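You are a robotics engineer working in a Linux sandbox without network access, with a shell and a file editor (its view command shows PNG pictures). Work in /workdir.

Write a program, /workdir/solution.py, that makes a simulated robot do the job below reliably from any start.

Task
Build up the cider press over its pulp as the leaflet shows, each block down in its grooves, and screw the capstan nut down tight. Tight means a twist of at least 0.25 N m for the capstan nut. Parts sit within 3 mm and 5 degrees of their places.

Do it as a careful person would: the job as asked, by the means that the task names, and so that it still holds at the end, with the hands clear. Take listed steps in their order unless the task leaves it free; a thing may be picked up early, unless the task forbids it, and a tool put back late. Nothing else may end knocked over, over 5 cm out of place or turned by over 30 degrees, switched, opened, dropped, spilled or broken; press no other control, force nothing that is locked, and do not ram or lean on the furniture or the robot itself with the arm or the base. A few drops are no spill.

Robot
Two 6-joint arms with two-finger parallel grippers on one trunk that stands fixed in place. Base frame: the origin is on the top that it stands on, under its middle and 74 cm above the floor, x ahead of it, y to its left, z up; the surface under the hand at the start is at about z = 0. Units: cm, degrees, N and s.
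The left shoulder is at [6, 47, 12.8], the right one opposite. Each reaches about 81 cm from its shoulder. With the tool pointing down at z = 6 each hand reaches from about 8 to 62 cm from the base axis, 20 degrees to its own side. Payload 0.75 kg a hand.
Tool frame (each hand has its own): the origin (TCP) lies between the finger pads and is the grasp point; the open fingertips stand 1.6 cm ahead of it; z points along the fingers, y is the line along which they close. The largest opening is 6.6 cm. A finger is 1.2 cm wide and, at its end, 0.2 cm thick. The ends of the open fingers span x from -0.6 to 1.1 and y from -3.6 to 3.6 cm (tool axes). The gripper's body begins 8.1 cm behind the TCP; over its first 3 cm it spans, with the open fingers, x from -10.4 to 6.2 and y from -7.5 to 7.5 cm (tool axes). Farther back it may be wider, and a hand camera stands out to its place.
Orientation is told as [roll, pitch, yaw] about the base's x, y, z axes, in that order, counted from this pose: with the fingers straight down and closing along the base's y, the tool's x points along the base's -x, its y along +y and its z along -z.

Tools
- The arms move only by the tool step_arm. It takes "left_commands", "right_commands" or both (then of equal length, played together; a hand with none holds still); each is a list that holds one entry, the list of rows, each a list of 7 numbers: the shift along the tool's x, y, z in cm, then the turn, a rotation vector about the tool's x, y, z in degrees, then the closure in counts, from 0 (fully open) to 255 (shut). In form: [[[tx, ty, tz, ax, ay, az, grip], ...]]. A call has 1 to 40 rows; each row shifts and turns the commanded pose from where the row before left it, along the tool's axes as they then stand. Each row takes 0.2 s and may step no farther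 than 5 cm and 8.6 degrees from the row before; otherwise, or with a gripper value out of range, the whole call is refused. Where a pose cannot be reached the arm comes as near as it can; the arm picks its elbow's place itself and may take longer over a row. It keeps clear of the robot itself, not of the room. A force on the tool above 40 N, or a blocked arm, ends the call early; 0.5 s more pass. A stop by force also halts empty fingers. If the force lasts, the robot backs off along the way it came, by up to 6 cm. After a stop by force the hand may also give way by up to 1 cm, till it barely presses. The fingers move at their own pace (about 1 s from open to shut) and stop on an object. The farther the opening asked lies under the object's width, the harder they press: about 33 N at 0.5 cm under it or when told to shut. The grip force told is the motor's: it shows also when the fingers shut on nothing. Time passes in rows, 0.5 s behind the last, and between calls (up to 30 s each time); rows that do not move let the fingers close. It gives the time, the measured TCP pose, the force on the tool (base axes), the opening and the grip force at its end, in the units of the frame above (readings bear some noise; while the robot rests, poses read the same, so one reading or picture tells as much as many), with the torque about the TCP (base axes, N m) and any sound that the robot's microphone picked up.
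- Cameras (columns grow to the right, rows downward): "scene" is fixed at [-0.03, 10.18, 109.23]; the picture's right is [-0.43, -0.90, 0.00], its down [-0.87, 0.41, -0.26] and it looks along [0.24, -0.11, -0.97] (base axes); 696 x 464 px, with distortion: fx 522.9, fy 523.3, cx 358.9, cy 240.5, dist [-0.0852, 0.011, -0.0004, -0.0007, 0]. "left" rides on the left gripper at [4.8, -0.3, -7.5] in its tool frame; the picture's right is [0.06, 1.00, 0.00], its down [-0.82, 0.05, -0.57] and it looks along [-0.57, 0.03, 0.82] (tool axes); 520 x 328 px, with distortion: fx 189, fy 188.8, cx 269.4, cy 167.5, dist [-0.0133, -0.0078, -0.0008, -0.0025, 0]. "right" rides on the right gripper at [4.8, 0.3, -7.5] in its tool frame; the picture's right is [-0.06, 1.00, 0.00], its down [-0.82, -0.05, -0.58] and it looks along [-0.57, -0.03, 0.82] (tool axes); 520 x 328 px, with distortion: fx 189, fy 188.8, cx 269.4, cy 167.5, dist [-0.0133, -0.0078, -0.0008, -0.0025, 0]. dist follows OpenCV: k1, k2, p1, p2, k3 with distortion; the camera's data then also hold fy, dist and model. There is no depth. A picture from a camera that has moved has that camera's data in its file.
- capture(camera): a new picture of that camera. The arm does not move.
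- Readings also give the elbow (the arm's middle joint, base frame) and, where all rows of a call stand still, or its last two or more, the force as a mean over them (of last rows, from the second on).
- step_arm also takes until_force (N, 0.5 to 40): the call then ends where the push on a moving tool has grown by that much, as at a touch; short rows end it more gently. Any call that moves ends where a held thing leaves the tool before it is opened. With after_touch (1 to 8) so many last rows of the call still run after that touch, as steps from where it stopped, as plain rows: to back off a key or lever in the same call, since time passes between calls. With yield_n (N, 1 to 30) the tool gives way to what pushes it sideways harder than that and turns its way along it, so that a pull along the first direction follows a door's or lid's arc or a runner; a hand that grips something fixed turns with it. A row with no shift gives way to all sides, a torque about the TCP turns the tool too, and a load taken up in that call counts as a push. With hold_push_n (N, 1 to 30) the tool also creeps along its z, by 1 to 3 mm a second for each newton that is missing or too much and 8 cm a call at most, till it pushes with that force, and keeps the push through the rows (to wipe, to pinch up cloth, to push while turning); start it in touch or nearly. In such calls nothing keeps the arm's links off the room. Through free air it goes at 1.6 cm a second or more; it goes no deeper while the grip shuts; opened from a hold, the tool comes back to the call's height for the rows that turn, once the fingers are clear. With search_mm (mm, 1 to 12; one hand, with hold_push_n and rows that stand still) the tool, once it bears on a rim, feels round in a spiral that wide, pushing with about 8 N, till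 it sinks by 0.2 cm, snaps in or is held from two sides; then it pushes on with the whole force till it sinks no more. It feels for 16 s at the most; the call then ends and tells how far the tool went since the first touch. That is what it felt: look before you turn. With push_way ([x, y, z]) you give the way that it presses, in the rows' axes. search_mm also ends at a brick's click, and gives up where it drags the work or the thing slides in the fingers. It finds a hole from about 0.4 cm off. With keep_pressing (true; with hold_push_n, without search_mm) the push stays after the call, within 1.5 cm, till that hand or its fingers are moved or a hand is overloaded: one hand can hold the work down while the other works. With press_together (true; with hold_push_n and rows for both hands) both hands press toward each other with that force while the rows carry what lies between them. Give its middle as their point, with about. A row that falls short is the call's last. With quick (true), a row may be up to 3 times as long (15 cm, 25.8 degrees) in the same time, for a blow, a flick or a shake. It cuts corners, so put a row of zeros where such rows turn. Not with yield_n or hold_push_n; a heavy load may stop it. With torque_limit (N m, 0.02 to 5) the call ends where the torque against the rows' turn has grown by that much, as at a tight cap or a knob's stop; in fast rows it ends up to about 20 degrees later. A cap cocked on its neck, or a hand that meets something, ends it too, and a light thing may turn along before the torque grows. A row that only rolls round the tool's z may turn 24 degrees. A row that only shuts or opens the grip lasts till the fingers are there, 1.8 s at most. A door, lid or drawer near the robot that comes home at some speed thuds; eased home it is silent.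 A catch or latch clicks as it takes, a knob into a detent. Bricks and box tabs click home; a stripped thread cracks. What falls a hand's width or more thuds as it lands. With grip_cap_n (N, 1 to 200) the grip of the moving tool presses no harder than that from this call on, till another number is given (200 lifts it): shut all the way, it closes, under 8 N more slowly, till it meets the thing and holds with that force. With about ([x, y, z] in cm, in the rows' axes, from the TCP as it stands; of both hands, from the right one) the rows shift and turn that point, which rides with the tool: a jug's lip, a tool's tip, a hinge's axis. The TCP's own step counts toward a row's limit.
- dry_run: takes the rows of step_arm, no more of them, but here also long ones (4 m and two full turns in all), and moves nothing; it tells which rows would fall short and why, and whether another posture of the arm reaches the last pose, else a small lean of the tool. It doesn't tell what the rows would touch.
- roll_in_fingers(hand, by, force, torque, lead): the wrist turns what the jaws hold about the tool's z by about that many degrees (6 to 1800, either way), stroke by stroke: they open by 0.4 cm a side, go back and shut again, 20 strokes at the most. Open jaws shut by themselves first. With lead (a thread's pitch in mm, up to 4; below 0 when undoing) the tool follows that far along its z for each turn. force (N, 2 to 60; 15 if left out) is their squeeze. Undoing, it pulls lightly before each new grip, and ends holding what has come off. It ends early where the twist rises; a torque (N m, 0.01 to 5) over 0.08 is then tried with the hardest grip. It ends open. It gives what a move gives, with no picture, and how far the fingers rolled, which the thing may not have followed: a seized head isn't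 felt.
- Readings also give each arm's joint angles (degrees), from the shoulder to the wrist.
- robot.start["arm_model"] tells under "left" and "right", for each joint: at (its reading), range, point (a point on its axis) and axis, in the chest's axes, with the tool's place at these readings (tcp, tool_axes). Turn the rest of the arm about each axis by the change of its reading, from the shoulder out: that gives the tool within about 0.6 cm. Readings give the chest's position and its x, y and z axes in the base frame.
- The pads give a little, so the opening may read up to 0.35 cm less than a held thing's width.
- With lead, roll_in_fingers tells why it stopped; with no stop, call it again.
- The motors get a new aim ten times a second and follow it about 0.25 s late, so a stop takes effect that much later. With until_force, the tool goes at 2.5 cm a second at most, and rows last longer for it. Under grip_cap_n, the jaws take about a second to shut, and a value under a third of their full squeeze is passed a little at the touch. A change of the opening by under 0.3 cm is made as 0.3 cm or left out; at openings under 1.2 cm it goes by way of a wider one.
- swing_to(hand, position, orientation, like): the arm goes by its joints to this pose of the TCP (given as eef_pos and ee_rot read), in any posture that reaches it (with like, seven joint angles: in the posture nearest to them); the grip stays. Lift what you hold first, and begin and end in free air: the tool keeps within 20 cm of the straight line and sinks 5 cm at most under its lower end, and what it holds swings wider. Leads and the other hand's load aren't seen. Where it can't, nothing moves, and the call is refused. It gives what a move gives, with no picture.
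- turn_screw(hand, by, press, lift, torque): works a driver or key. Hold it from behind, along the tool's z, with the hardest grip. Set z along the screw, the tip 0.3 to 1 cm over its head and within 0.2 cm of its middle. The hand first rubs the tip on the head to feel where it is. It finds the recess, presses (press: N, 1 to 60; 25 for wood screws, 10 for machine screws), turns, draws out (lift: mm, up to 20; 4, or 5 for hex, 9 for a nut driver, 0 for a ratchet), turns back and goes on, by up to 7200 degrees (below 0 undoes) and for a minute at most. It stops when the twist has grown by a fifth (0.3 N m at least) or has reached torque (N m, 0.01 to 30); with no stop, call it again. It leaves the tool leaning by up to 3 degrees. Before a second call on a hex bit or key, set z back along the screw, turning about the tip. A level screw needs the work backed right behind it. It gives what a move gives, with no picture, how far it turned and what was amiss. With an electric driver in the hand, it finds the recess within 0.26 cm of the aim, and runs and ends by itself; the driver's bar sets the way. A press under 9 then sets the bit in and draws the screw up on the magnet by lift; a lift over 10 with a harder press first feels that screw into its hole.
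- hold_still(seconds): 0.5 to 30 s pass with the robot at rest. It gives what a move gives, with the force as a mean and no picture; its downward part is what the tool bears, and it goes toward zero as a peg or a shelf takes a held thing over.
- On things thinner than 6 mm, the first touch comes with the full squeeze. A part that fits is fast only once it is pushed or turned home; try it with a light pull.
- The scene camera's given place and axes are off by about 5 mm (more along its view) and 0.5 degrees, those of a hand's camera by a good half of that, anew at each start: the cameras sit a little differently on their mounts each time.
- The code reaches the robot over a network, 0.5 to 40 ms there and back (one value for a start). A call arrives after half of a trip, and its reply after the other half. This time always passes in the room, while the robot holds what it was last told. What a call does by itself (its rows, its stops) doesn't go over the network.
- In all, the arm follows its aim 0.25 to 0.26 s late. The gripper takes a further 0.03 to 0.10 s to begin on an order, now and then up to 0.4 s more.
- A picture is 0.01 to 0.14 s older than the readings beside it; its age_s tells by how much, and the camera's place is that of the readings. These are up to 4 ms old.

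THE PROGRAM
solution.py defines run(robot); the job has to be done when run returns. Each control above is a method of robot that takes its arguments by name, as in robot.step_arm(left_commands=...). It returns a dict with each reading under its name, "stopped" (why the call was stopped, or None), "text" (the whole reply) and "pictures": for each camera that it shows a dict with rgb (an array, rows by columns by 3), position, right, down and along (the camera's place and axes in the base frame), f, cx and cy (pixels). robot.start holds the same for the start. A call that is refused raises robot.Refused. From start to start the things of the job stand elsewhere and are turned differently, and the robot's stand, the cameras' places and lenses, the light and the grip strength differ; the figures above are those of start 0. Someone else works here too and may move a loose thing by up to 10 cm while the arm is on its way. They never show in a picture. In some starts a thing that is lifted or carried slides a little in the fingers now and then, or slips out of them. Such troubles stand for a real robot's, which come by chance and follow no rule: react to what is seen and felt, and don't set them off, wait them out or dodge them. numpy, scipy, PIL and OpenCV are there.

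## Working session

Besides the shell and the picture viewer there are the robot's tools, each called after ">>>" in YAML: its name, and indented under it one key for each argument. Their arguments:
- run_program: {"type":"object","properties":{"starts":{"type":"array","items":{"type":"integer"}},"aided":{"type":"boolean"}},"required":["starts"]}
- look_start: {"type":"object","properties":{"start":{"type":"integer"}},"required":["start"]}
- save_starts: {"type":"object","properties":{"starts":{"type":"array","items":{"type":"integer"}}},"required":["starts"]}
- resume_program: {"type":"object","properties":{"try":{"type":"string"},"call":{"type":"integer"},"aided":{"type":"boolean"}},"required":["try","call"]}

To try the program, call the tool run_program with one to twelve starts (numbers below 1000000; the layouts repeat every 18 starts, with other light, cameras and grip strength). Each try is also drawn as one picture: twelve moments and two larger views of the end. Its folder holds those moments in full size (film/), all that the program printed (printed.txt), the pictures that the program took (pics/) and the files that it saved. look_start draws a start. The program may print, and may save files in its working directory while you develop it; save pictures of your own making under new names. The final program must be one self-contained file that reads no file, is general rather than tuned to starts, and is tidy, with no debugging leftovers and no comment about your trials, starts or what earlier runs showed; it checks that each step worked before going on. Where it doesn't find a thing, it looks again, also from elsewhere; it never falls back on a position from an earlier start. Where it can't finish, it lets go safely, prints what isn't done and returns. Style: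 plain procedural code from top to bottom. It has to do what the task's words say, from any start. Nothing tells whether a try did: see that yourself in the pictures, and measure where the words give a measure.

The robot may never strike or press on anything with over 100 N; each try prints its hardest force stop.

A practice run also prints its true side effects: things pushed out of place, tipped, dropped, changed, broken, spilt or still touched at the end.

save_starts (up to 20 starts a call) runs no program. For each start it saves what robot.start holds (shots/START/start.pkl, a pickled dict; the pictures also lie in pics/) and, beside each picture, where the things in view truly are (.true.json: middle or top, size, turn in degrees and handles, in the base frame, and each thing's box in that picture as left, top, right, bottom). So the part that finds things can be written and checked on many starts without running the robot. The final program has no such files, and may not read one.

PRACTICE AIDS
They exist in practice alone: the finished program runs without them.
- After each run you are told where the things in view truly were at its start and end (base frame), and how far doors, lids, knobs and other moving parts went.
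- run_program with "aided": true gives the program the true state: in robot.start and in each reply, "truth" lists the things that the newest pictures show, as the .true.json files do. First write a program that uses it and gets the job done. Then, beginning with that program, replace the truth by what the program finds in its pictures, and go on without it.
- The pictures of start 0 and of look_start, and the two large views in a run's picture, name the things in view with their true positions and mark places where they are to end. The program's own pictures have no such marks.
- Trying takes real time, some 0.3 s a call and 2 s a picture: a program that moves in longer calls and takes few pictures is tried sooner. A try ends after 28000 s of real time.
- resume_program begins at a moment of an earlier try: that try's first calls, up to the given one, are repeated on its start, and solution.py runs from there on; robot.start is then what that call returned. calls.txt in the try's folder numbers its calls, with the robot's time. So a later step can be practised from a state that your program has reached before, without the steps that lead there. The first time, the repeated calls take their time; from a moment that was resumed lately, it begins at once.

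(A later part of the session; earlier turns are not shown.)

```bash
cd /workdir; python3 -c "
import json,pickle,numpy as np
for i in range(5,18):
    t=json.load(open(f'shots/{i}/pics/000_scene.true.json'))['things']
    d=pickle.load(open(f'shots/{i}/start.pkl','rb'))
    p=d['pictures']['scene']
    print(i,'cam',p['position'].round(0),round(p['f']),'L',np.round(d['left_eef_pos']),'R',np.round(d['right_eef_pos']))
    print('   ',' | '.join('%s %.1f,%.1f,%.1f y%.0f'%(x['name'].split()[0][:2]+x['name'].split()[-1][:1],*x['centre'][:2],x['foot_top_z'][0],x['yaw'])+('' if x['tilt']==0 else ' T%d'%x['tilt']) if 'foot_top_z' in x else str(x) for x in t))
"
```

```text
5 cam [-11.  55.  93.] 526 L [30. 47. 32.] R [ 28. -22.  33.]
    hap 22.0,20.5,1.1 y-31 | hap 39.2,22.0,1.1 y-90 | lob 17.6,-33.5,0.0 y88 | lob 37.2,-38.3,1.1 y140 | dab 26.0,-43.4,0.0 y10 T90 | dab 45.4,-21.0,1.1 y156 | thb 31.0,35.0,2.1 y0 | brc 38.0,-30.5,2.1 y-90 | can 24.4,-28.9,1.1 y77 | bap 32.8,0.5,1.1 y-90 | {'name': 'yellow t-shirt', 'centre': [42.8, 60.9, 3.3], 'corners': [[40.5, 50.8, 0.8], [51.7, 59.5, 4.8], [42.2, 72.2, 0.9], [32.2, 64.2, 0.2]], 'top_z': 11.4, 'own_corners': [[41.3, 56.5, 0.1], [40.9, 62.0, 0.1], [40.9, 70.8, 0.1], [48.0, 56.4, 0.1]], 'lies_open': 0.19, 'neck': [43.0, 63.9, 5.7], 'box': [15, 432, 125, 488]} | cib 34.0,0.5,0.0 y-90
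6 cam [  7.  29. 105.] 532 L [27. 10. 29.] R [ 26. -13.  29.]
    hap 18.5,21.6,-0.3 y16 T10 | hap 42.2,20.8,1.1 y42 | lob 24.4,-14.3,1.1 y10 | lob 49.3,-26.0,0.0 y-163 T12 | dab 24.5,-38.4,1.1 y87 | dab 45.2,-17.4,1.1 y-33 | thb 31.0,35.0,2.1 y0 | brc 38.0,-30.5,2.1 y-90 | can 16.9,-2.7,-0.2 y88 T8 | bap 32.8,0.5,1.1 y-90 | cib 34.0,0.5,0.0 y-90 | cil 63.4,4.3,0.0 y-92
7 cam [ -8.  18. 141.] 586 L [28.  7. 29.] R [ 30. -18.  29.]
    hap 17.8,20.9,-0.4 y152 T10 | hap 39.2,22.0,1.1 y-90 | lob 26.5,-15.5,1.1 y0 | lob 28.8,-38.0,1.1 y180 | dab 19.1,-21.4,1.1 y-166 | dab 40.0,-15.5,1.1 y0 | thb 31.0,35.0,2.1 y0 | brc 38.0,-30.5,2.1 y-90 | can 27.0,-31.5,1.1 y-90 | bap 32.8,0.5,1.1 y-90 | cib 34.0,0.5,0.0 y-90 | cil 65.4,0.8,0.0 y-89
8 cam [ -6.  37. 142.] 586 L [40. 47. 28.] R [ 31. -18.  29.]
    hap 17.0,24.4,0.0 y-157 T7 | hap 43.5,21.5,1.1 y-170 | lob 26.7,-24.6,1.1 y-32 | lob 47.9,-27.5,1.1 y-110 | dab 16.6,-24.7,0.0 y-113 T13 | dab 46.9,-15.0,1.1 y-149 | thb 31.0,35.0,2.1 y0 | brc 38.0,-30.5,2.1 y-90 | can 17.5,-35.1,-0.9 y-17 T26 | bap 32.8,0.5,1.1 y-90 | {'name': 'yellow t-shirt', 'centre': [42.8, 60.9, 3.3], 'corners': [[40.5, 50.8, 0.8], [51.7, 59.5, 4.8], [42.2, 72.2, 0.9], [32.2, 64.2, 0.2]], 'top_z': 11.4, 'own_corners': [[41.3, 56.5, 0.1], [40.9, 62.0, 0.1], [40.9, 70.8, 0.1], [48.0, 56.4, 0.1]], 'lies_open': 0.19, 'neck': [43.0, 63.9, 5.7], 'box': [104, 323, 172, 408]} | cib 34.0,0.5,0.0 y-90
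9 cam [ -8.   0. 106.] 509 L [27. 11. 32.] R [ 30. -19.  32.]
    hap 24.1,19.9,1.1 y-141 | hap 40.7,20.8,1.1 y-80 | lob 16.6,-2.1,0.0 y-85 T90 | lob 36.4,-23.0,1.1 y-39 | dab 17.4,-26.8,0.0 y5 T10 | dab 51.9,-13.1,0.0 y93 T90 | thb 31.0,35.0,2.1 y0 | brc 38.0,-30.5,2.1 y-90 | can 20.0,-37.6,1.1 y176 | bap 32.8,0.5,1.1 y-90 | cib 34.0,0.5,0.0 y-90 | cil 63.4,1.5,0.0 y-91
10 cam [-25. -12. 135.] 586 L [28.  5. 29.] R [ 29. -20.  29.]
    hap 18.3,22.6,0.0 y-105 T11 | hap 42.6,14.9,1.1 y56 | lob 20.0,-20.8,1.1 y-145 | lob 43.5,-28.3,1.1 y-15 | dab 24.8,-33.0,1.1 y-95 | dab 39.5,-18.8,1.1 y-27 | thb 31.0,30.0,2.1 y0 | brc 38.0,-35.5,2.1 y-90 | can 17.4,-35.7,-1.1 y-61 T26 | bap 32.8,-4.5,1.1 y-90 | cib 34.0,-4.5,0.0 y-90 | cil 62.2,-10.8,0.0 y-92
11 cam [ -8. -23. 141.] 586 L [28.  7. 29.] R [ 26. -13.  29.]
    hap 18.8,23.1,0.0 y-60 T10 | hap 42.0,17.0,1.1 y174 | lob 19.3,-15.7,1.1 y178 | lob 41.0,-37.4,1.1 y146 | dab 26.5,-22.0,1.1 y0 | dab 37.7,-19.7,1.1 y58 | thb 31.0,35.0,2.1 y0 | brc 38.0,-30.5,2.1 y-90 | can 22.0,-29.4,1.1 y-75 | bap 32.8,0.5,1.1 y-90 | cib 34.0,0.5,0.0 y-90 | cil 65.4,7.5,0.0 y-89
12 cam [ -3. -19. 104.] 497 L [26. 12. 29.] R [28. -8. 29.]
    hap 20.5,23.7,1.1 y138 | hap 41.6,22.7,1.1 y4 | lob 23.3,-18.0,1.1 y104 | lob 47.3,-25.4,1.1 y-134 | dab 17.5,1.9,0.0 y93 | dab 33.3,-18.5,1.1 y-63 | thb 31.0,35.0,2.1 y0 | brc 38.0,-30.5,2.1 y-90 | can 17.5,-32.6,-1.0 y-158 T26 | bap 32.8,0.5,1.1 y-90 | cib 34.0,0.5,0.0 y-90 | cil 61.9,3.6,0.0 y-93
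13 cam [  5.   4. 109.] 556 L [32. 16. 29.] R [ 31. -17.  29.]
    hap 20.5,23.9,1.1 y-164 | hap 39.7,20.5,1.1 y-135 | lob 26.8,-13.6,1.1 y0 | lob 43.8,-28.7,1.1 y-105 | dab 26.5,-22.0,1.1 y0 | dab 40.0,-15.5,1.1 y0 | thb 31.0,35.0,2.1 y0 | brc 38.0,-30.5,2.1 y-90 | can 19.6,-29.7,1.1 y-7 | bap 32.8,0.5,1.1 y-90 | cib 34.0,0.5,0.0 y-90 | cil 64.2,-2.5,0.0 y-88
14 cam [  8.  14. 109.] 431 L [28.  8. 29.] R [ 30. -19.  29.]
    hap 18.8,23.0,0.0 y-28 T8 | hap 44.7,21.2,1.1 y-115 | lob 15.7,-14.0,0.0 y99 T90 | lob 46.3,-27.1,1.1 y-73 | dab 26.5,-25.2,1.1 y-24 | dab 46.0,-14.0,1.1 y159 | thb 31.0,35.0,2.1 y0 | brc 38.0,-30.5,2.1 y-90 | can 24.9,-36.7,1.1 y71 | bap 32.8,0.5,1.1 y-90 | cib 34.0,0.5,0.0 y-90 | cil 64.4,-5.5,0.0 y-93
15 cam [  6.  17. 109.] 462 L [28.  7. 29.] R [ 31. -16.  29.]
    hap 23.2,20.1,1.1 y-147 | hap 45.1,20.7,1.1 y-99 | lob 26.5,-15.5,1.1 y0 | lob 46.4,-31.9,1.1 y-6 | dab 19.9,-21.7,1.1 y-16 | dab 48.6,-7.1,1.1 y78 | thb 31.0,35.0,2.1 y0 | brc 38.0,-30.5,2.1 y-90 | can 21.1,-37.5,1.1 y-26 | bap 32.8,0.5,1.1 y-90 | cib 34.0,0.5,0.0 y-90 | cil 63.2,0.2,0.0 y-91
16 cam [ -3.   8. 110.] 470 L [28.  8. 29.] R [ 30. -18.  29.]
    hap 12.3,22.5,0.0 y-71 T9 | hap 37.2,18.1,1.1 y15 | lob 17.5,-12.9,1.1 y7 | lob 39.9,-27.4,1.1 y-71 | dab 19.2,-20.9,1.1 y67 | dab 43.0,0.5,1.1 y-71 | thb 26.0,35.0,2.1 y0 | brc 33.0,-30.5,2.1 y-90 | can 20.6,-36.7,1.1 y-134 | bap 27.8,0.5,1.1 y-90 | cib 29.0,0.5,0.0 y-90 | cil 58.9,-2.4,0.0 y-91
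17 cam [ -7.  29. 140.] 586 L [28.  7. 29.] R [ 29. -20.  29.]
    hap 16.4,24.2,-0.2 y165 T8 | hap 38.6,16.4,1.1 y10 | lob 17.4,-16.9,0.0 y143 T11 | lob 45.7,-25.1,1.1 y129 | dab 17.3,-25.7,0.0 y139 T11 | dab 45.3,-16.0,1.1 y-152 | thb 31.0,35.0,2.1 y0 | brc 38.0,-30.5,2.1 y-90 | can 24.1,-37.1,1.1 y174 | bap 32.8,0.5,1.1 y-90 | cib 34.0,0.5,0.0 y-90 | cil 63.2,-1.2,0.0 y-90
```

>>> look_start:
  start: 8

```text
t: 0.0
left_eef_pos: [39.69, 46.95, 28.5]
left_ee_rot: [0.1, 0.8, -0.3]
left_contact_force: [-0.4, 0.1, 0.0]
left_ft_torque: [0.0, 0.04, 0.0]
left_opening: 6.59
left_grasp_force: 0.1
left_joint angles: [0.1, -2.9, 0.0, 82.5, -0.1, 101.2, -0.3]
left_elbow: [10.51, 47.0, 43.11]
right_eef_pos: [30.61, -17.54, 29.21]
right_ee_rot: [-0.6, 0.6, 0.3]
right_contact_force: [0.0, 0.2, 0.3]
right_ft_torque: [-0.03, 0.0, -0.04]
right_opening: 6.59
right_grasp_force: 0.2
right_joint angles: [50.1, 7.1, 0.0, 68.7, 0.1, 105.1, 49.7]
right_elbow: [12.19, -39.61, 41.79]
chest position: [-0.02, 0.0, 12.8]
chest axes: [[1.0, -0.0004, 0.0], [0.0004, 1.0, 0.0], [0.0, 0.0, 1.0]]
pictures: runs/002_start8/pics/000_scene.png, runs/002_start8/pics/000_right.png, runs/002_start8/pics/000_left.png
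```

View /workdir/runs/002_start8/pics/000_scene.png

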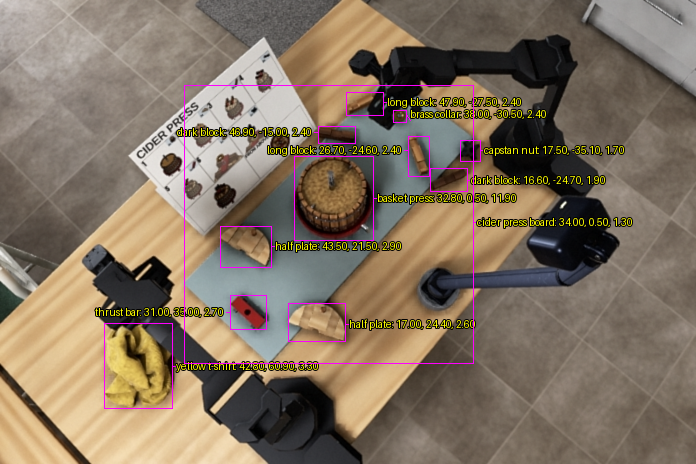

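```bash
cd /workdir; mkdir -p dev; cat > dev/mini.py <<'EOF'
import numpy as np, pickle, time
from scipy.spatial.transform import Rotation as Rot
R0=np.diag([-1.,1,-1])
def pose(p,rpy):
    T=np.eye(4); T[:3,:3]=Rot.from_euler('xyz',rpy,degrees=True).as_matrix()@R0; T[:3,3]=p; return T
def read(r,h): return pose(r[h+'_eef_pos'],r[h+'_ee_rot'])
def rows_to(A,B,grip,step=3.0,ang=7.0,n=None):
    d=B[:3,3]-A[:3,3]; w=Rot.from_matrix(A[:3,:3].T@B[:3,:3]).as_rotvec()
    n=n or int(max(1,np.ceil(np.linalg.norm(d)/step),np.ceil(np.degrees(np.linalg.norm(w))/ang)))
    R=A[:3,:3]; out=[]
    for i in range(n):
        out.append([*map(float,R.T@d/n),*map(float,np.degrees(w/n)),grip]); R=R@Rot.from_rotvec(w/n).as_matrix()
    return out
CAM={'left':np.array([4.8,-.3,-7.5]),'right':np.array([4.8,.3,-7.5])}
def look_pose(h,target,dist,yaw,pitch,roll=0):
    T=pose([0,0,0],[roll,pitch,yaw]); R=T[:3,:3]
    d=np.array([-0.33,0,0.94]); d/=np.linalg.norm(d)
    T[:3,3]=np.array(target)-R@(CAM[h]+d*dist); return T
EOF
cat dev/mini.py > solution.py; cat >> solution.py <<'EOF'
def run(robot):
    S={'r':robot.start}; log=[]
    def go(h,T,grip=0):
        rows=rows_to(read(S['r'],h),T,grip)
        t=time.time()
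        S['r']=robot.step_arm(**{h+'_commands':[rows]})
        A=read(S['r'],h)
        print(h,'err',(A[:3,3]-T[:3,3]).round(2),Rot.from_matrix(A[:3,:3]@T[:3,:3].T).as_rotvec(degrees=True).round(1),S['r']['stopped'],len(rows),'t',S['r']['t'],round(time.time()-t,1),list(S['r']['pictures']))
    def snap(c):
        t=time.time()
        r=robot.capture(camera=c); log.append(r); print('cap',c,round(time.time()-t,1),r.get('t'))
    go('left',pose([30,35,30],[0,0,0])); print(S['r']['text']); print(S['r'].keys())
    go('right',pose([30,-35,30],[0,0,0]))
    snap('scene'); print(log[-1]['text'],log[-1].keys())
    for i in range(4):
        S['r']=robot.step_arm(left_commands=[[[0,0,0,0,0,0,0]]]); print(S['r']['left_eef_pos'],S['r']['left_ee_rot'],S['r']['left_contact_force'])
    for i in range(10):
        S['r']=robot.step_arm(left_commands=[[[0,0,-0.1,0,0,0,0]]]); print(S['r']['left_eef_pos'],S['r']['left_ee_rot'],S['r']['left_contact_force'])
    for i in range(10):
        S['r']=robot.step_arm(left_commands=[[[0,0.1,0,0,0,0,0]]]); print(S['r']['left_eef_pos'],S['r']['left_ee_rot'],S['r']['left_contact_force'])
    go('left',pose([45,18,32],[0,-25,0]))
    for z in (25,17):
        for y in (17,7,-3,-10):
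            go('left',pose([54 if z>20 else 51,y,z+1 if z>20 else z+2],[0,-30,0])) if z>20 or y>10 else go('left',pose([53,y,23],[0,-12,0]))
            snap('left')
    go('left',pose([45,18,32],[0,0,0]))
    pickle.dump(log,open('log.pkl','wb'))
EOF
```

```text
(no output)
```

>>> run_program:
  starts: [0]
  aided: true

```text
start 0: the program ran to its end; ended at 34 s after 45 calls; force stops 0; side effects: none; picture: runs/003_start0/film.png
truly, at the start (base frame, cm): half plate middle [23.6, 19.9, 2.9], turned -9.0 degrees; half plate middle [40.9, 21.9, 2.9], turned 91.0 degrees; long block middle [22.0, -29.1, 2.4], turned -52.0 degrees; long block middle [48.1, -30.9, 2.4], turned 178.0 degrees; dark block middle [15.9, -15.8, 1.3], turned -87.0 degrees; dark block middle [47.3, -15.8, 2.4], turned -57.0 degrees; thrust bar middle [31.0, 35.0, 2.7], turned 0.0 degrees; brass collar middle [38.0, -30.5, 2.4], turned -90.0 degrees; capstan nut middle [27.2, -38.9, 2.3], turned 70.0 degrees; basket press middle [32.8, 0.5, 11.9], turned -90.0 degrees; cider press board middle [34.0, 0.5, 1.3], turned -90.0 degrees; cider press leaflet middle [62.9, 3.4, 13.3], turned -88.0 degrees
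truly, at the end (base frame, cm): half plate middle [23.6, 19.9, 2.9], turned -9.0 degrees; half plate middle [40.9, 21.9, 2.9], turned 91.0 degrees; long block middle [22.0, -29.1, 2.4], turned -52.0 degrees; long block middle [48.1, -30.9, 2.4], turned 178.0 degrees; dark block middle [15.9, -15.8, 1.3], turned -87.0 degrees; dark block middle [47.3, -15.8, 2.4], turned -57.0 degrees; thrust bar middle [31.0, 35.0, 2.7], turned 0.0 degrees; brass collar middle [38.0, -30.5, 2.4], turned -90.0 degrees; capstan nut middle [27.2, -38.9, 2.3], turned 70.0 degrees; cider press leaflet middle [62.9, 3.4, 13.3], turned -88.0 degrees; basket press middle [32.8, 0.5, 11.9], turned -90.0 degrees; cider press board middle [34.0, 0.5, 1.3], turned -90.0 degrees
orque', 'right_opening', 'right_grasp_force', 'right_joint angles', 'right_elbow', "left joints allow a turn about the tool's z of", 'chest position', 'chest axes', 'truth', 'pictures'])
right err [ 0.34  0.3  -0.12] [ 0.1  0.1 -0. ] None 5 t 4.2 2.4 []
cap scene 1.7 None
taken dict_keys(['stopped', 'text', 'taken', 'truth', 'pictures'])
[29.93, 35.06, 30.01] [-0.3, 0.0, 0.2] [7.6, -3.9, 4.4]
[29.93, 35.05, 30.02] [-0.3, 0.1, 0.2] [6.8, -3.8, 4.1]
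[29.93, 35.09, 30.01] [-0.3, 0.1, 0.1] [5.7, -3.2, 3.2]
[29.92, 35.09, 30.01] [-0.3, 0.1, 0.1] [6.5, -3.8, 1.8]
[29.88, 35.17, 30.0] [-0.4, 0.3, 0.1] [1.9, -2.1, -0.8]
[29.88, 35.18, 30.01] [-0.6, 0.4, 0.1] [3.7, -2.2, -0.4]
[29.88, 35.19, 30.01] [-0.6, 0.4, 0.1] [2.8, -1.9, -0.5]
[29.84, 35.2, 30.02] [-0.6, 0.5, 0.1] [0.0, 0.4, -4.3]
[29.8, 35.21, 30.12] [-0.6, 0.5, 0.1] [-3.8, 2.6, -7.2]
[29.8, 35.22, 30.23] [-0.6, 0.5, 0.1] [-3.2, 2.4, -9.0]
[29.81, 35.22, 30.41] [-0.6, 0.4, 0.1] [-3.7, 2.3, -8.2]
[29.82, 35.22, 30.66] [-0.7, 0.2, 0.1] [-6.0, 2.9, -9.2]
[29.77, 35.21, 30.75] [-0.7, 0.3, 0.1] [-5.0, 3.2, -8.9]
[29.76, 35.22, 30.9] [-0.7, 0.2, 0.1] [-6.7, 3.2, -8.7]
[29.77, 35.24, 30.91] [-0.7, 0.2, 0.1] [0.3, 0.0, -0.5]
[29.84, 35.36, 30.91] [-0.7, 0.2, 0.1] [-0.1, -0.8, -0.2]
[29.86, 35.39, 30.91] [-0.8, 0.2, 0.1] [-1.2, 0.2, -0.4]
[29.93, 35.53, 30.92] [-0.8, 0.1, 0.1] [-0.5, 0.2, -0.4]
[29.95, 35.57, 30.91] [-0.8, 0.2, 0.1] [1.8, -1.0, 0.5]
[29.99, 35.66, 30.93] [-0.8, 0.2, 0.1] [2.8, -1.9, 0.7]
[30.0, 35.72, 30.93] [-0.8, 0.2, 0.1] [2.4, -2.3, 0.4]
[30.08, 35.86, 30.92] [-0.8, 0.2, 0.1] [4.6, -3.8, 4.2]
[30.09, 35.9, 30.91] [-0.8, 0.2, 0.1] [6.4, -3.8, 2.4]
[30.12, 36.03, 30.9] [-0.8, 0.2, 0.1] [5.3, -2.7, 3.1]
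left err [-0.25  0.33 -0.07] [ 0.5  0.7 -0.1] None 8 t 24.0 2.6 []
left err [ 0.01 -0.1  -0.14] [0.  0.  0.1] None 4 t 25.3 1.9 []
cap left 3.0 None
left err [0.14 4.14 0.17] [-0.  -0.4 -0.1] None 4 t 26.6 1.9 []
cap left 1.4 None
left err [ 0.17 14.11  0.15] [ 0.  -0.5  0. ] None 5 t 27.4 1.3 []
cap left 1.3 None
left err [ 0.07 20.9   0.07] [-0.1 -0.5  0. ] None 8 t 28.1 1.3 []
cap left 1.3 None
left err [ 0.21 -0.34 -0.83] [ 0.7  0.7 -0.2] None 4 t 29.6 2.2 []
cap left 1.3 None
left err [-0.88  3.97 -0.73] [-0.3 -7.2  0. ] None 4 t 30.8 1.8 []
cap left 2.2 None
left err [-0.85 13.89 -0.69] [-0.5 -7.2  0.3] None 5 t 31.6 1.2 []
cap left 1.3 None
left err [-0.85 20.87 -0.68] [-0.5 -7.2  0.3] None 7 t 32.4 1.1 []
cap left 1.2 None
left err [ 5.11 -5.53 -8.74] [  0.6 -13.1  -0. ] None 5 t 33.5 1.5 []
```

```bash
cd /workdir; ls runs/003_start0 runs/003_start0/*/ | head -80; head -30 runs/003_start0/printed.txt; head -8 runs/003_start0/calls.txt
```

```text
runs/003_start0:
calls.txt
film
film.png
log.pkl
pics
printed.txt
solution.py

runs/003_start0/film/:
00_0s.png
01_4s.png
02_4s.png
03_9s.png
04_15s.png
05_15s.png
06_20s.png
07_20s.png
08_25s.png
09_31s.png
10_31s.png
11_34s.png

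runs/003_start0/pics/:
000_left.json
000_left.png
000_right.json
000_right.png
000_scene.json
000_scene.png
003_scene.json
003_scene.png
034_left.json
034_left.png
036_left.json
036_left.png
038_left.json
038_left.png
040_left.json
040_left.png
042_left.json
042_left.png
045_left.json
045_left.png
047_left.json
047_left.png
049_left.json
049_left.png
left err [-0.02  0.05  0.05] [-0.3 -0.1  0.2] None 10 t 2.6 4.2 []
t: 2.6
left_eef_pos: [29.98, 35.05, 30.05]
left_ee_rot: [-0.3, -0.1, 0.2]
left_contact_force: [7.6, -3.9, 5.5]
left_ft_torque: [-0.09, -0.36, 0.03]
left_opening: 6.6
left_grasp_force: 0.0
left_joint angles: [26.3, -15.9, 0.0, 92.9, 0.3, 102.8, 26.5]
left_elbow: [3.8, 48.09, 43.31]
right_eef_pos: [28.91, -20.38, 29.28]
right_ee_rot: [-0.7, 0.4, 0.1]
right_contact_force: [0.8, 1.6, 3.1]
right_ft_torque: [-0.14, 0.25, 0.03]
right_opening: 6.6
right_grasp_force: 0.0
right_joint angles: [49.4, 0.3, 0.0, 77.2, -0.1, 103.3, 49.1]
right_elbow: [10.0, -42.42, 42.79]
left joints allow a turn about the tool's z of: [200.0, -140.0]
chest position: [-0.0, -0.01, 12.8]
chest axes: [[1.0, 0.0, 0.0], [0.0, 1.0, 0.0], [0.0, 0.0, 1.0]]
dict_keys(['stopped', 'text', 't', 'left_eef_pos', 'left_ee_rot', 'left_contact_force', 'left_ft_torque', 'left_opening', 'left_grasp_force', 'left_joint angles', 'left_elbow', 'right_eef_pos', 'right_ee_rot', 'right_contact_force', 'right_ft_torque', 'right_opening', 'right_grasp_force', 'right_joint angles', 'right_elbow', "left joints allow a turn about the tool's z of", 'chest position', 'chest axes', 'truth', 'pictures'])
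right err [ 0.34  0.3  -0.12] [ 0.1  0.1 -0. ] None 5 t 4.2 2.4 []
cap scene 1.7 None
taken dict_keys(['stopped', 'text', 'taken', 'truth', 'pictures'])
[29.93, 35.06, 30.01] [-0.3, 0.0, 0.2] [7.6, -3.9, 4.4]
[29.93, 35.05, 30.02] [-0.3, 0.1, 0.2] [6.8, -3.8, 4.1]
[29.93, 35.09, 30.01] [-0.3, 0.1, 0.1] [5.7, -3.2, 3.2]
[29.92, 35.09, 30.01] [-0.3, 0.1, 0.1] [6.5, -3.8, 1.8]
[29.88, 35.17, 30.0] [-0.4, 0.3, 0.1] [1.9, -2.1, -0.8]
1 2.6 s step_arm
2 4.2 s step_arm
3 4.2 s capture
4 5.0 s step_arm
5 5.7 s step_arm
6 6.5 s step_arm
7 7.2 s step_arm
8 7.9 s step_arm
```

View /workdir/runs/003_start0/film.png

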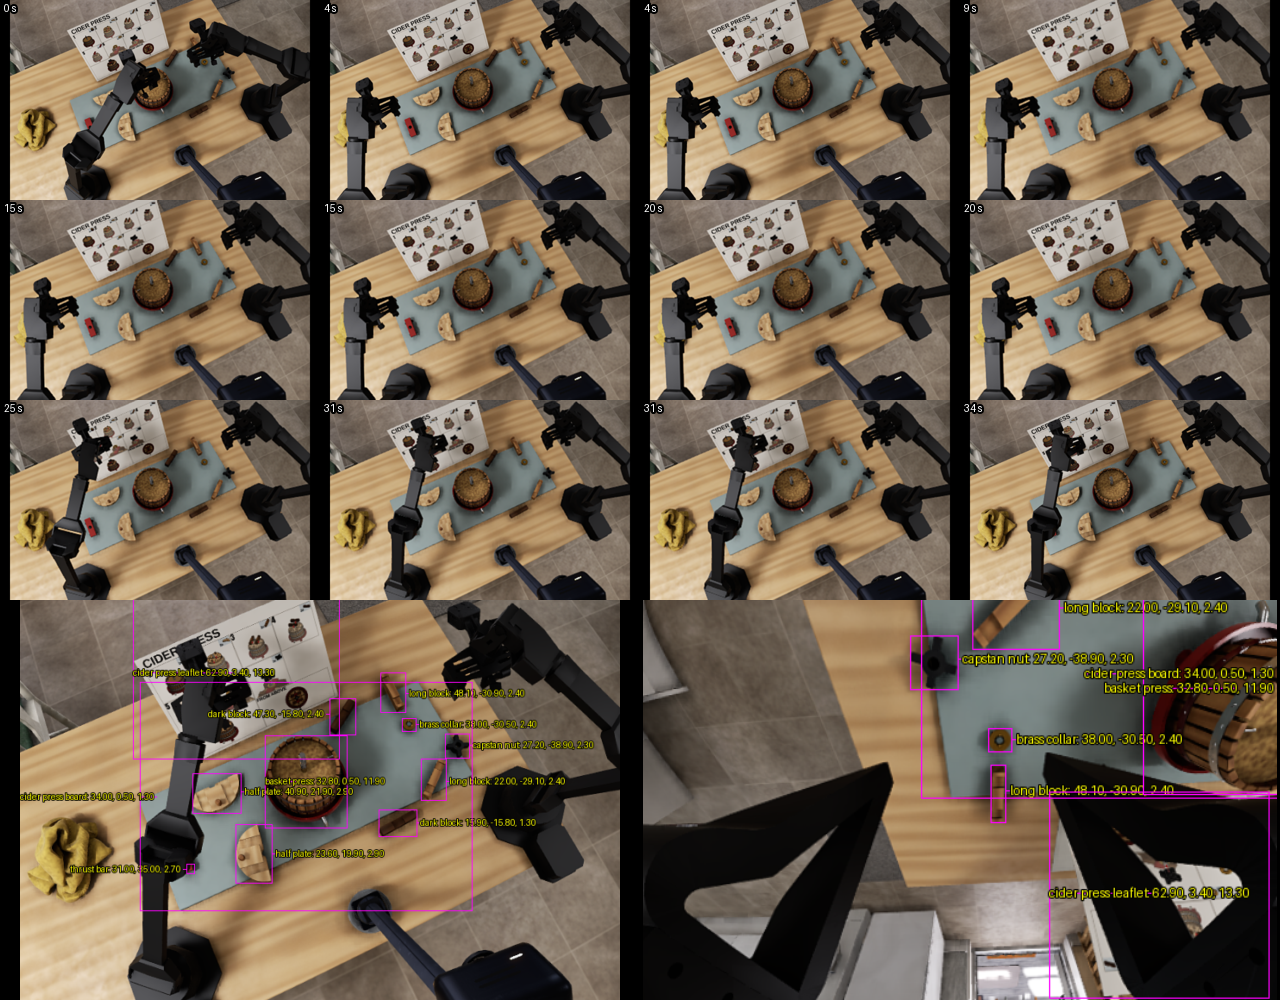

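```bash
cd /workdir; python3 -c "
import cv2,numpy as np
ims=[cv2.imread(f'runs/003_start0/pics/{i:03d}_left.png')[::-1,::-1] for i in (34,36,42,45)]
im=np.vstack([np.hstack(ims[:2]),np.hstack(ims[2:])])
cv2.imwrite('v/a.png',cv2.resize(im,None,fx=1.6,fy=1.6,interpolation=cv2.INTER_CUBIC))
"; python3 -c "
from PIL import Image; print(Image.open('/workdir/runs/003_start0/film/11_34s.png').size)"
```

```text
(640, 400)
```

View /workdir/v/a.png

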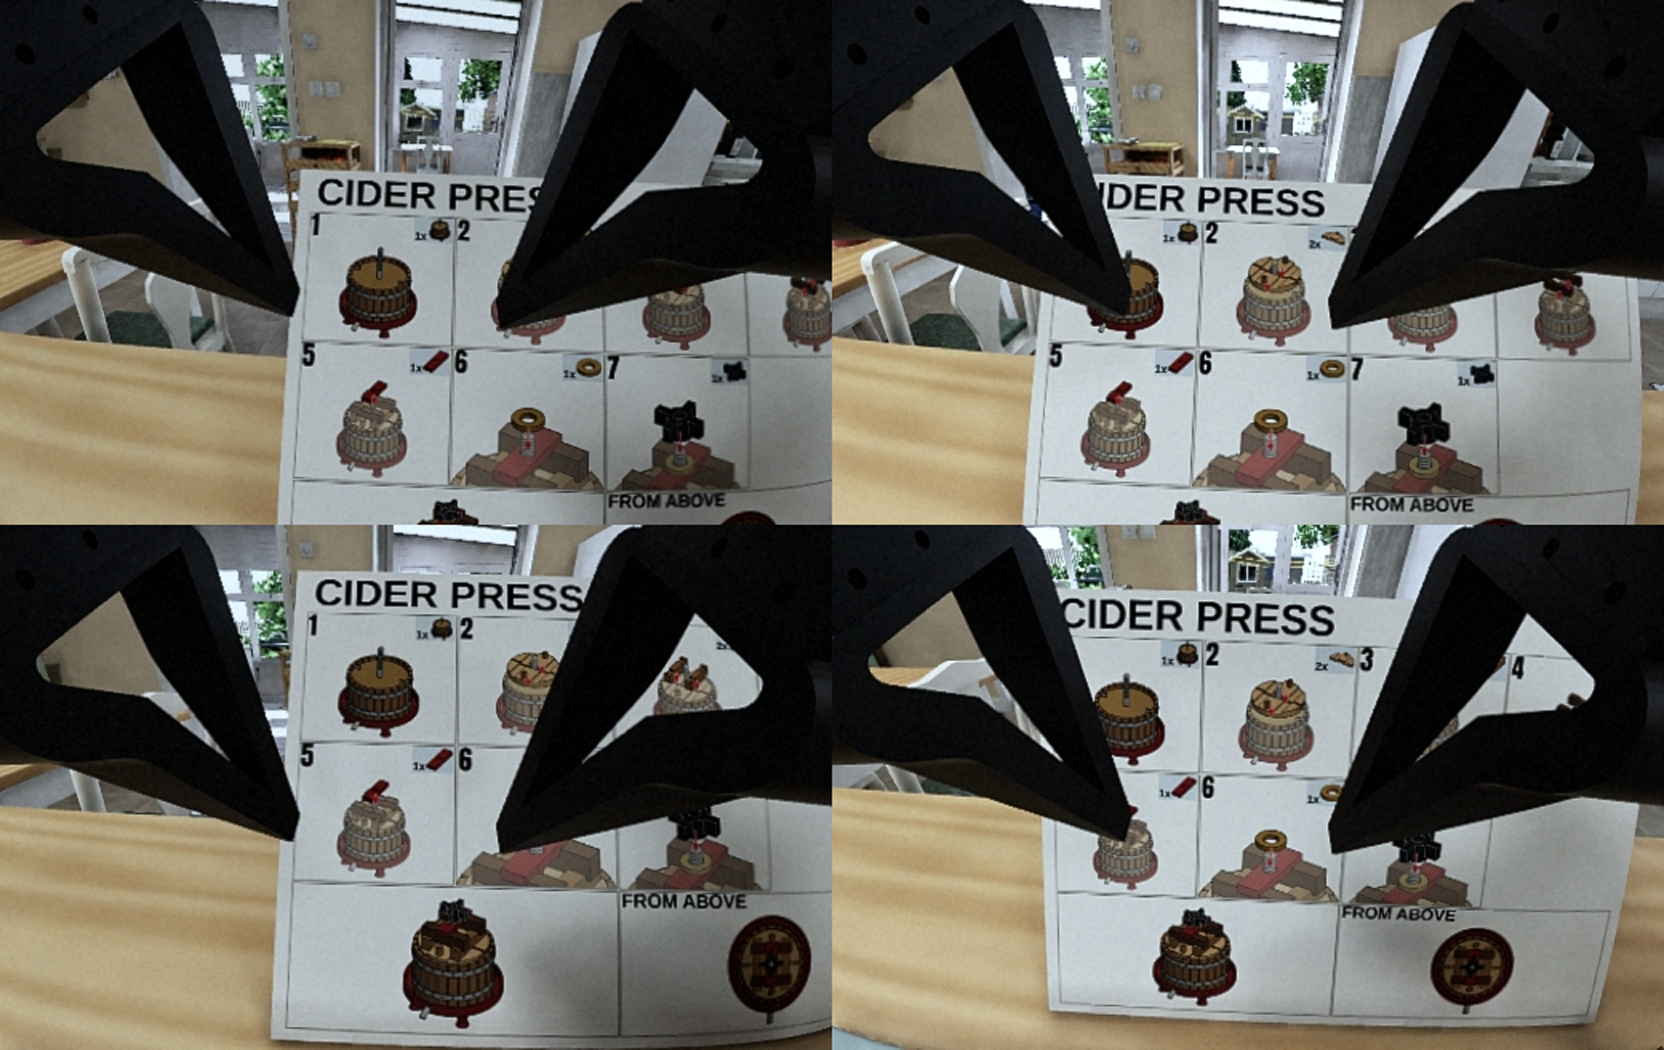

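```bash
cd /workdir
cat >> dev/mini.py <<'EOF'
SH={'left':np.array([6,47,12.8]),'right':np.array([6,-47,12.8])}
def reach(h,T): return np.linalg.norm(T[:3,3]-20*T[:3,2]-SH[h])
def natural(h,p): return np.degrees(np.arctan2(p[1]-SH[h][1],p[0]-SH[h][0]))
def lean_to_reach(h,T,lim=59.8):
    T=T.copy()
    d=T[:3,3]-SH[h]; ax=np.cross([0,0,1],d); ax=-ax/np.linalg.norm(ax)
    while reach(h,T)>lim:
        T[:3,:3]=Rot.from_rotvec(ax*np.radians(1)).as_matrix()@T[:3,:3]
    return T
EOF
cat dev/mini.py > solution.py; cat >> solution.py <<'EOF'
def run(robot):
    S={'r':robot.start}; log=[]; C={h:read(robot.start,h) for h in SH}
    def go(h,T,grip=0):
        if reach(h,T)>60.2: print('skip',reach(h,T)); return False
        rows=rows_to(C[h],T,grip)
        S['r']=robot.step_arm(**{h+'_commands':[rows]}); C[h]=T
        A=read(S['r'],h)
        e=A[:3,3]-T[:3,3]
        print(h,'err',e.round(2),Rot.from_matrix(A[:3,:3]@T[:3,:3].T).as_rotvec(degrees=True).round(1),S['r']['stopped'],len(rows),'t',S['r']['t'])
        if np.linalg.norm(e)>1.5: print(S['r']['text']); C[h]=A
        return True
    def snap(c,tag):
        r=robot.capture(camera=c); log.append(dict(tag=tag,hand=c,pic=r['pictures'][c],state={k:v for k,v in S['r'].items() if k!='pictures'},truth=r.get('truth')))
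    go('left',pose([30,35,30],[0,0,0]))
    go('right',pose([30,-35,30],[0,0,0]))
    snap('scene','scene')
    def views(h,tag,c,specs):
        go(h,pose([c[0],c[1],22],[0,0,natural(h,c)]))
        for dist,yaw,pitch,roll in specs:
            T=look_pose(h,c,dist,yaw,pitch,roll)
            if go(h,T): snap(h,tag)
        go(h,pose([c[0],c[1],22],[0,0,natural(h,c)]))
    views('left','plate',[23.6,19.9,2.9],[(14,-90,15,0),(13,-90,-20,0),(14,-10,10,0),(13,0,-25,0),(14,-150,10,0),(13,-180,-25,0)])
    views('left','bar',[31,35,2.9],[(12,0,15,0),(11.5,0,-25,0),(12,-90,15,0),(11.5,-90,-30,0),(11.5,-45,-20,0)])
    c=[34,0.5,14]
    go('left',pose([26,16,28],[0,0,-60]))
    for dist,yaw,pitch in [(20,-60,-10),(18,-60,-35),(22,-20,-25),(22,-100,-25),(18,-60,-55)]:
        if go('left',look_pose('left',[34,0.5,16],dist,yaw,pitch)): snap('left','press')
    go('left',pose([26,20,28],[0,0,-60]))
    go('left',pose([30,35,30],[0,0,0]))
    views('right','long',[22,-29.1,2.9],[(12.5,38,15,0),(11.5,38,-30,0),(12.5,-52,15,0),(12.5,-52,-25,0),(12,0,-20,0)])
    views('right','dark',[15.9,-15.8,1.8],[(12.5,3,15,0),(12,3,-15,0),(12.5,93,15,0),(12.5,93,-25,0),(12,50,-20,0)])
    views('right','nut',[27.2,-38.9,2.8],[(12,30,15,0),(11.5,30,-30,0),(11.5,70,-35,0),(12,0,-10,0)])
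    views('right','collar',[38,-30.5,2.4],[(12,30,15,0),(11,30,-30,0),(11,70,-40,0)])
    go('right',pose([26,-16,28],[0,0,60]))
    for dist,yaw,pitch in [(20,60,-10),(18,60,-35),(22,20,-25),(22,100,-25),(18,60,-55)]:
        if go('right',look_pose('right',[34,0.5,16],dist,yaw,pitch)): snap('right','press')
    go('right',pose([26,-20,28],[0,0,60]))
    pickle.dump(log,open('log.pkl','wb'))
EOF
```

```text
(no output)
```

>>> run_program:
  starts: [0]
  aided: true

```text
start 0: the program ran to its end; ended at 123 s after 96 calls; force stops 0; side effects: none; picture: runs/004_start0/film.png
truly, at the start (base frame, cm): half plate middle [23.6, 19.9, 2.9], turned -9.0 degrees; half plate middle [40.9, 21.9, 2.9], turned 91.0 degrees; long block middle [22.0, -29.1, 2.4], turned -52.0 degrees; long block middle [48.1, -30.9, 2.4], turned 178.0 degrees; dark block middle [15.9, -15.8, 1.3], turned -87.0 degrees; dark block middle [47.3, -15.8, 2.4], turned -57.0 degrees; thrust bar middle [31.0, 35.0, 2.7], turned 0.0 degrees; brass collar middle [38.0, -30.5, 2.4], turned -90.0 degrees; capstan nut middle [27.2, -38.9, 2.3], turned 70.0 degrees; basket press middle [32.8, 0.5, 11.9], turned -90.0 degrees; cider press board middle [34.0, 0.5, 1.3], turned -90.0 degrees; cider press leaflet middle [62.9, 3.4, 13.3], turned -88.0 degrees
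truly, at the end (base frame, cm): half plate middle [23.6, 19.9, 2.9], turned -9.0 degrees; half plate middle [40.9, 21.9, 2.9], turned 91.0 degrees; long block middle [22.0, -29.1, 2.4], turned -52.0 degrees; long block middle [48.1, -30.9, 2.4], turned 178.0 degrees; dark block middle [15.9, -15.8, 1.3], turned -87.0 degrees; dark block middle [47.3, -15.8, 2.4], turned -57.0 degrees; thrust bar middle [31.0, 35.0, 2.7], turned 0.0 degrees; brass collar middle [38.0, -30.5, 2.4], turned -90.0 degrees; capstan nut middle [27.2, -38.9, 2.3], turned 70.0 degrees; basket press middle [32.8, 0.5, 11.9], turned -90.0 degrees; cider press board middle [34.0, 0.5, 1.3], turned -90.0 degrees; yellow t-shirt middle [42.8, 60.9, 3.3], its own corners (two of the hem, then the upper outer ends) [[41.3, 56.5, 0.1], [40.9, 62.0, 0.1], [40.9, 70.8, 0.1], [48.0, 56.4, 0.1]], the middle of its top edge [43.0, 63.9, 5.7], 19% lying open
14] [-0.8  0.5  0.2] None 7 t 38.6
left err [-0.06  0.11 -0.36] [-1.   0.   0.2] None 6 t 40.3
left err [0.17 0.28 0.32] [-0.2  0.1  0.6] None 7 t 42.3
left err [0.35 0.2  0.32] [-0.   0.2  0.4] None 5 t 43.8
left err [ 0.15 -0.15 -0.42] [0.8 0.6 0. ] None 4 t 45.2
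left err [-0.01  0.3  -0.06] [-0.3 -0.2 -0.1] None 6 t 47.0
left err [-0.22  0.22 -0.06] [-0.  -0.1  0.5] None 12 t 49.9
left err [ 0.05  0.14 -0.28] [0.5 0.6 0.2] None 8 t 52.1
left err [-0.2   0.26  0.05] [-0.9 -0.1  0.2] None 8 t 54.3
left err [ 0.12  0.07 -0.14] [-0.7  0.1 -0.3] None 9 t 56.6
right err [0.15 0.22 0.07] [ 0.2  0.2 -0.3] None 7 t 58.6
right err [0.3  0.15 0.47] [ 0.7 -0.7  0.4] None 6 t 60.3
right err [0.23 0.2  0.12] [ 0.2 -0.2 -0.1] None 7 t 62.5
right err [-0.25  0.07  0.  ] [ 0.3 -0.2  0.3] None 15 t 66.1
right err [-0.03 -0.11  0.03] [ 0.7 -0.1  0. ] None 6 t 67.9
right err [0.28 0.27 0.11] [-0.2 -0.4 -0.1] None 8 t 70.1
right err [-0.14 -0.22 -0.18] [ 0.2 -0.3  0.2] None 8 t 72.2
right err [-0.04 -0.35 -0.24] [-0.4 -0.2 -0.3] None 5 t 73.8
right err [0.31 0.38 0.53] [ 0.3 -0.6  0.6] None 11 t 76.5
right err [ 0.19 -0.05 -0.09] [-0.5 -0.  -0.5] None 5 t 78.1
right err [ 0.21 -0.15  0.09] [ 0.  -0.2 -0.3] None 14 t 81.4
right err [ 0.21  0.11 -0.03] [-0.5 -0.2  0.6] None 6 t 83.2
right err [ 0.26 -0.24 -0.08] [ 0.2 -0.1 -0.1] None 7 t 85.2
right err [-0.05 -0.31 -0.07] [ 0.2 -0.6  0.2] None 6 t 87.0
right err [ 0.17  0.   -0.16] [ 0.3  0.2 -0. ] None 9 t 89.3
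right err [0.29 0.21 0.51] [ 1.1 -0.5 -0.4] None 6 t 91.0
right err [0.1  0.32 0.17] [0.5 0.  0.4] None 7 t 93.0
right err [-0.29  0.41 -0.08] [ 0.7 -0.1  0.1] None 6 t 95.0
right err [-0.17  0.05 -0.05] [0.8 0.2 0. ] None 11 t 97.7
right err [-0.09 -0.06 -0.24] [ 0.4 -0.2 -0.1] None 6 t 99.5
right err [ 0.03 -0.38 -0.34] [ 0.4  0.3 -0.3] None 5 t 101.0
right err [ 0.02 -0.2   0.  ] [ 0.4  0.2 -0.4] None 6 t 102.8
right err [ 0.11  0.3  -0.2 ] [0.1 0.8 0.5] None 7 t 104.7
right err [-0.22  0.18  0.08] [ 0.3  0.1 -0. ] None 6 t 106.5
right err [ 0.05 -0.16 -0.02] [0.4 0.  0. ] None 9 t 109.1
right err [ 0.1  -0.28  0.16] [ 0.2 -0.2 -0.2] None 7 t 111.1
right err [ 0.13 -0.04  0.1 ] [-0.3 -0.1 -0. ] None 5 t 112.9
right err [ 0.17  0.17 -0.42] [-1.1  0.1 -0.3] None 4 t 114.2
right err [-0.06 -0.23 -0.1 ] [-0.1 -0.2  0.2] None 6 t 116.0
right err [ 0.07 -0.15  0.15] [-0.2  0.1 -0.2] None 12 t 119.0
right err [ 0.19  0.03 -0.46] [-0.5  0.6 -0.3] None 8 t 121.1
right err [ 0.   -0.14  0.03] [ 0.6  0.  -0.2] None 8 t 123.3
```

```bash
cd /workdir; cat > dev/view.py <<'EOF'
import pickle,cv2,numpy as np,sys
def load(run): return pickle.load(open(f'/workdir/runs/{run}/log.pkl','rb'))
def montage(ims,cols,path='/workdir/v/a.png'):
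    h=max(i.shape[0] for i in ims); w=max(i.shape[1] for i in ims)
    ims=[np.pad(i,((0,h-i.shape[0]),(0,w-i.shape[1]),(0,0))) for i in ims]
    while len(ims)%cols: ims.append(ims[0]*0)
    cv2.imwrite(path,np.vstack([np.hstack(ims[i:i+cols]) for i in range(0,len(ims),cols)])[:,:,::-1])
def crop(rgb,x0,y0,x1,y1,s,gamma=1.0,label=None):
    im=cv2.resize(np.ascontiguousarray(rgb[y0:y1,x0:x1]),None,fx=s,fy=s,interpolation=cv2.INTER_CUBIC)
    im=(255*(im/255.)**gamma).astype(np.uint8)
    if label is not None: cv2.putText(im,str(label),(4,18),0,0.6,(255,255,0),2)
    return im
EOF
python3 -c "
import sys; sys.path.insert(0,'dev')
from view import *
L=load('004_start0'); print([(i,l['tag']) for i,l in enumerate(L)])
montage([crop(l['pic']['rgb'],140,10,400,200,2.5,0.8,i) for i,l in enumerate(L) if l['tag']=='plate'],2)
montage([crop(l['pic']['rgb'],170,20,370,190,2.5,0.7,i) for i,l in enumerate(L) if l['tag'] in('long','dark')],3,'v/b.png')
"
```

```text
[(0, 'scene'), (1, 'plate'), (2, 'plate'), (3, 'plate'), (4, 'plate'), (5, 'plate'), (6, 'plate'), (7, 'bar'), (8, 'bar'), (9, 'bar'), (10, 'bar'), (11, 'bar'), (12, 'press'), (13, 'press'), (14, 'press'), (15, 'press'), (16, 'press'), (17, 'long'), (18, 'long'), (19, 'long'), (20, 'long'), (21, 'long'), (22, 'dark'), (23, 'dark'), (24, 'dark'), (25, 'dark'), (26, 'dark'), (27, 'nut'), (28, 'nut'), (29, 'nut'), (30, 'nut'), (31, 'collar'), (32, 'collar'), (33, 'collar'), (34, 'press'), (35, 'press'), (36, 'press'), (37, 'press'), (38, 'press')]
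```

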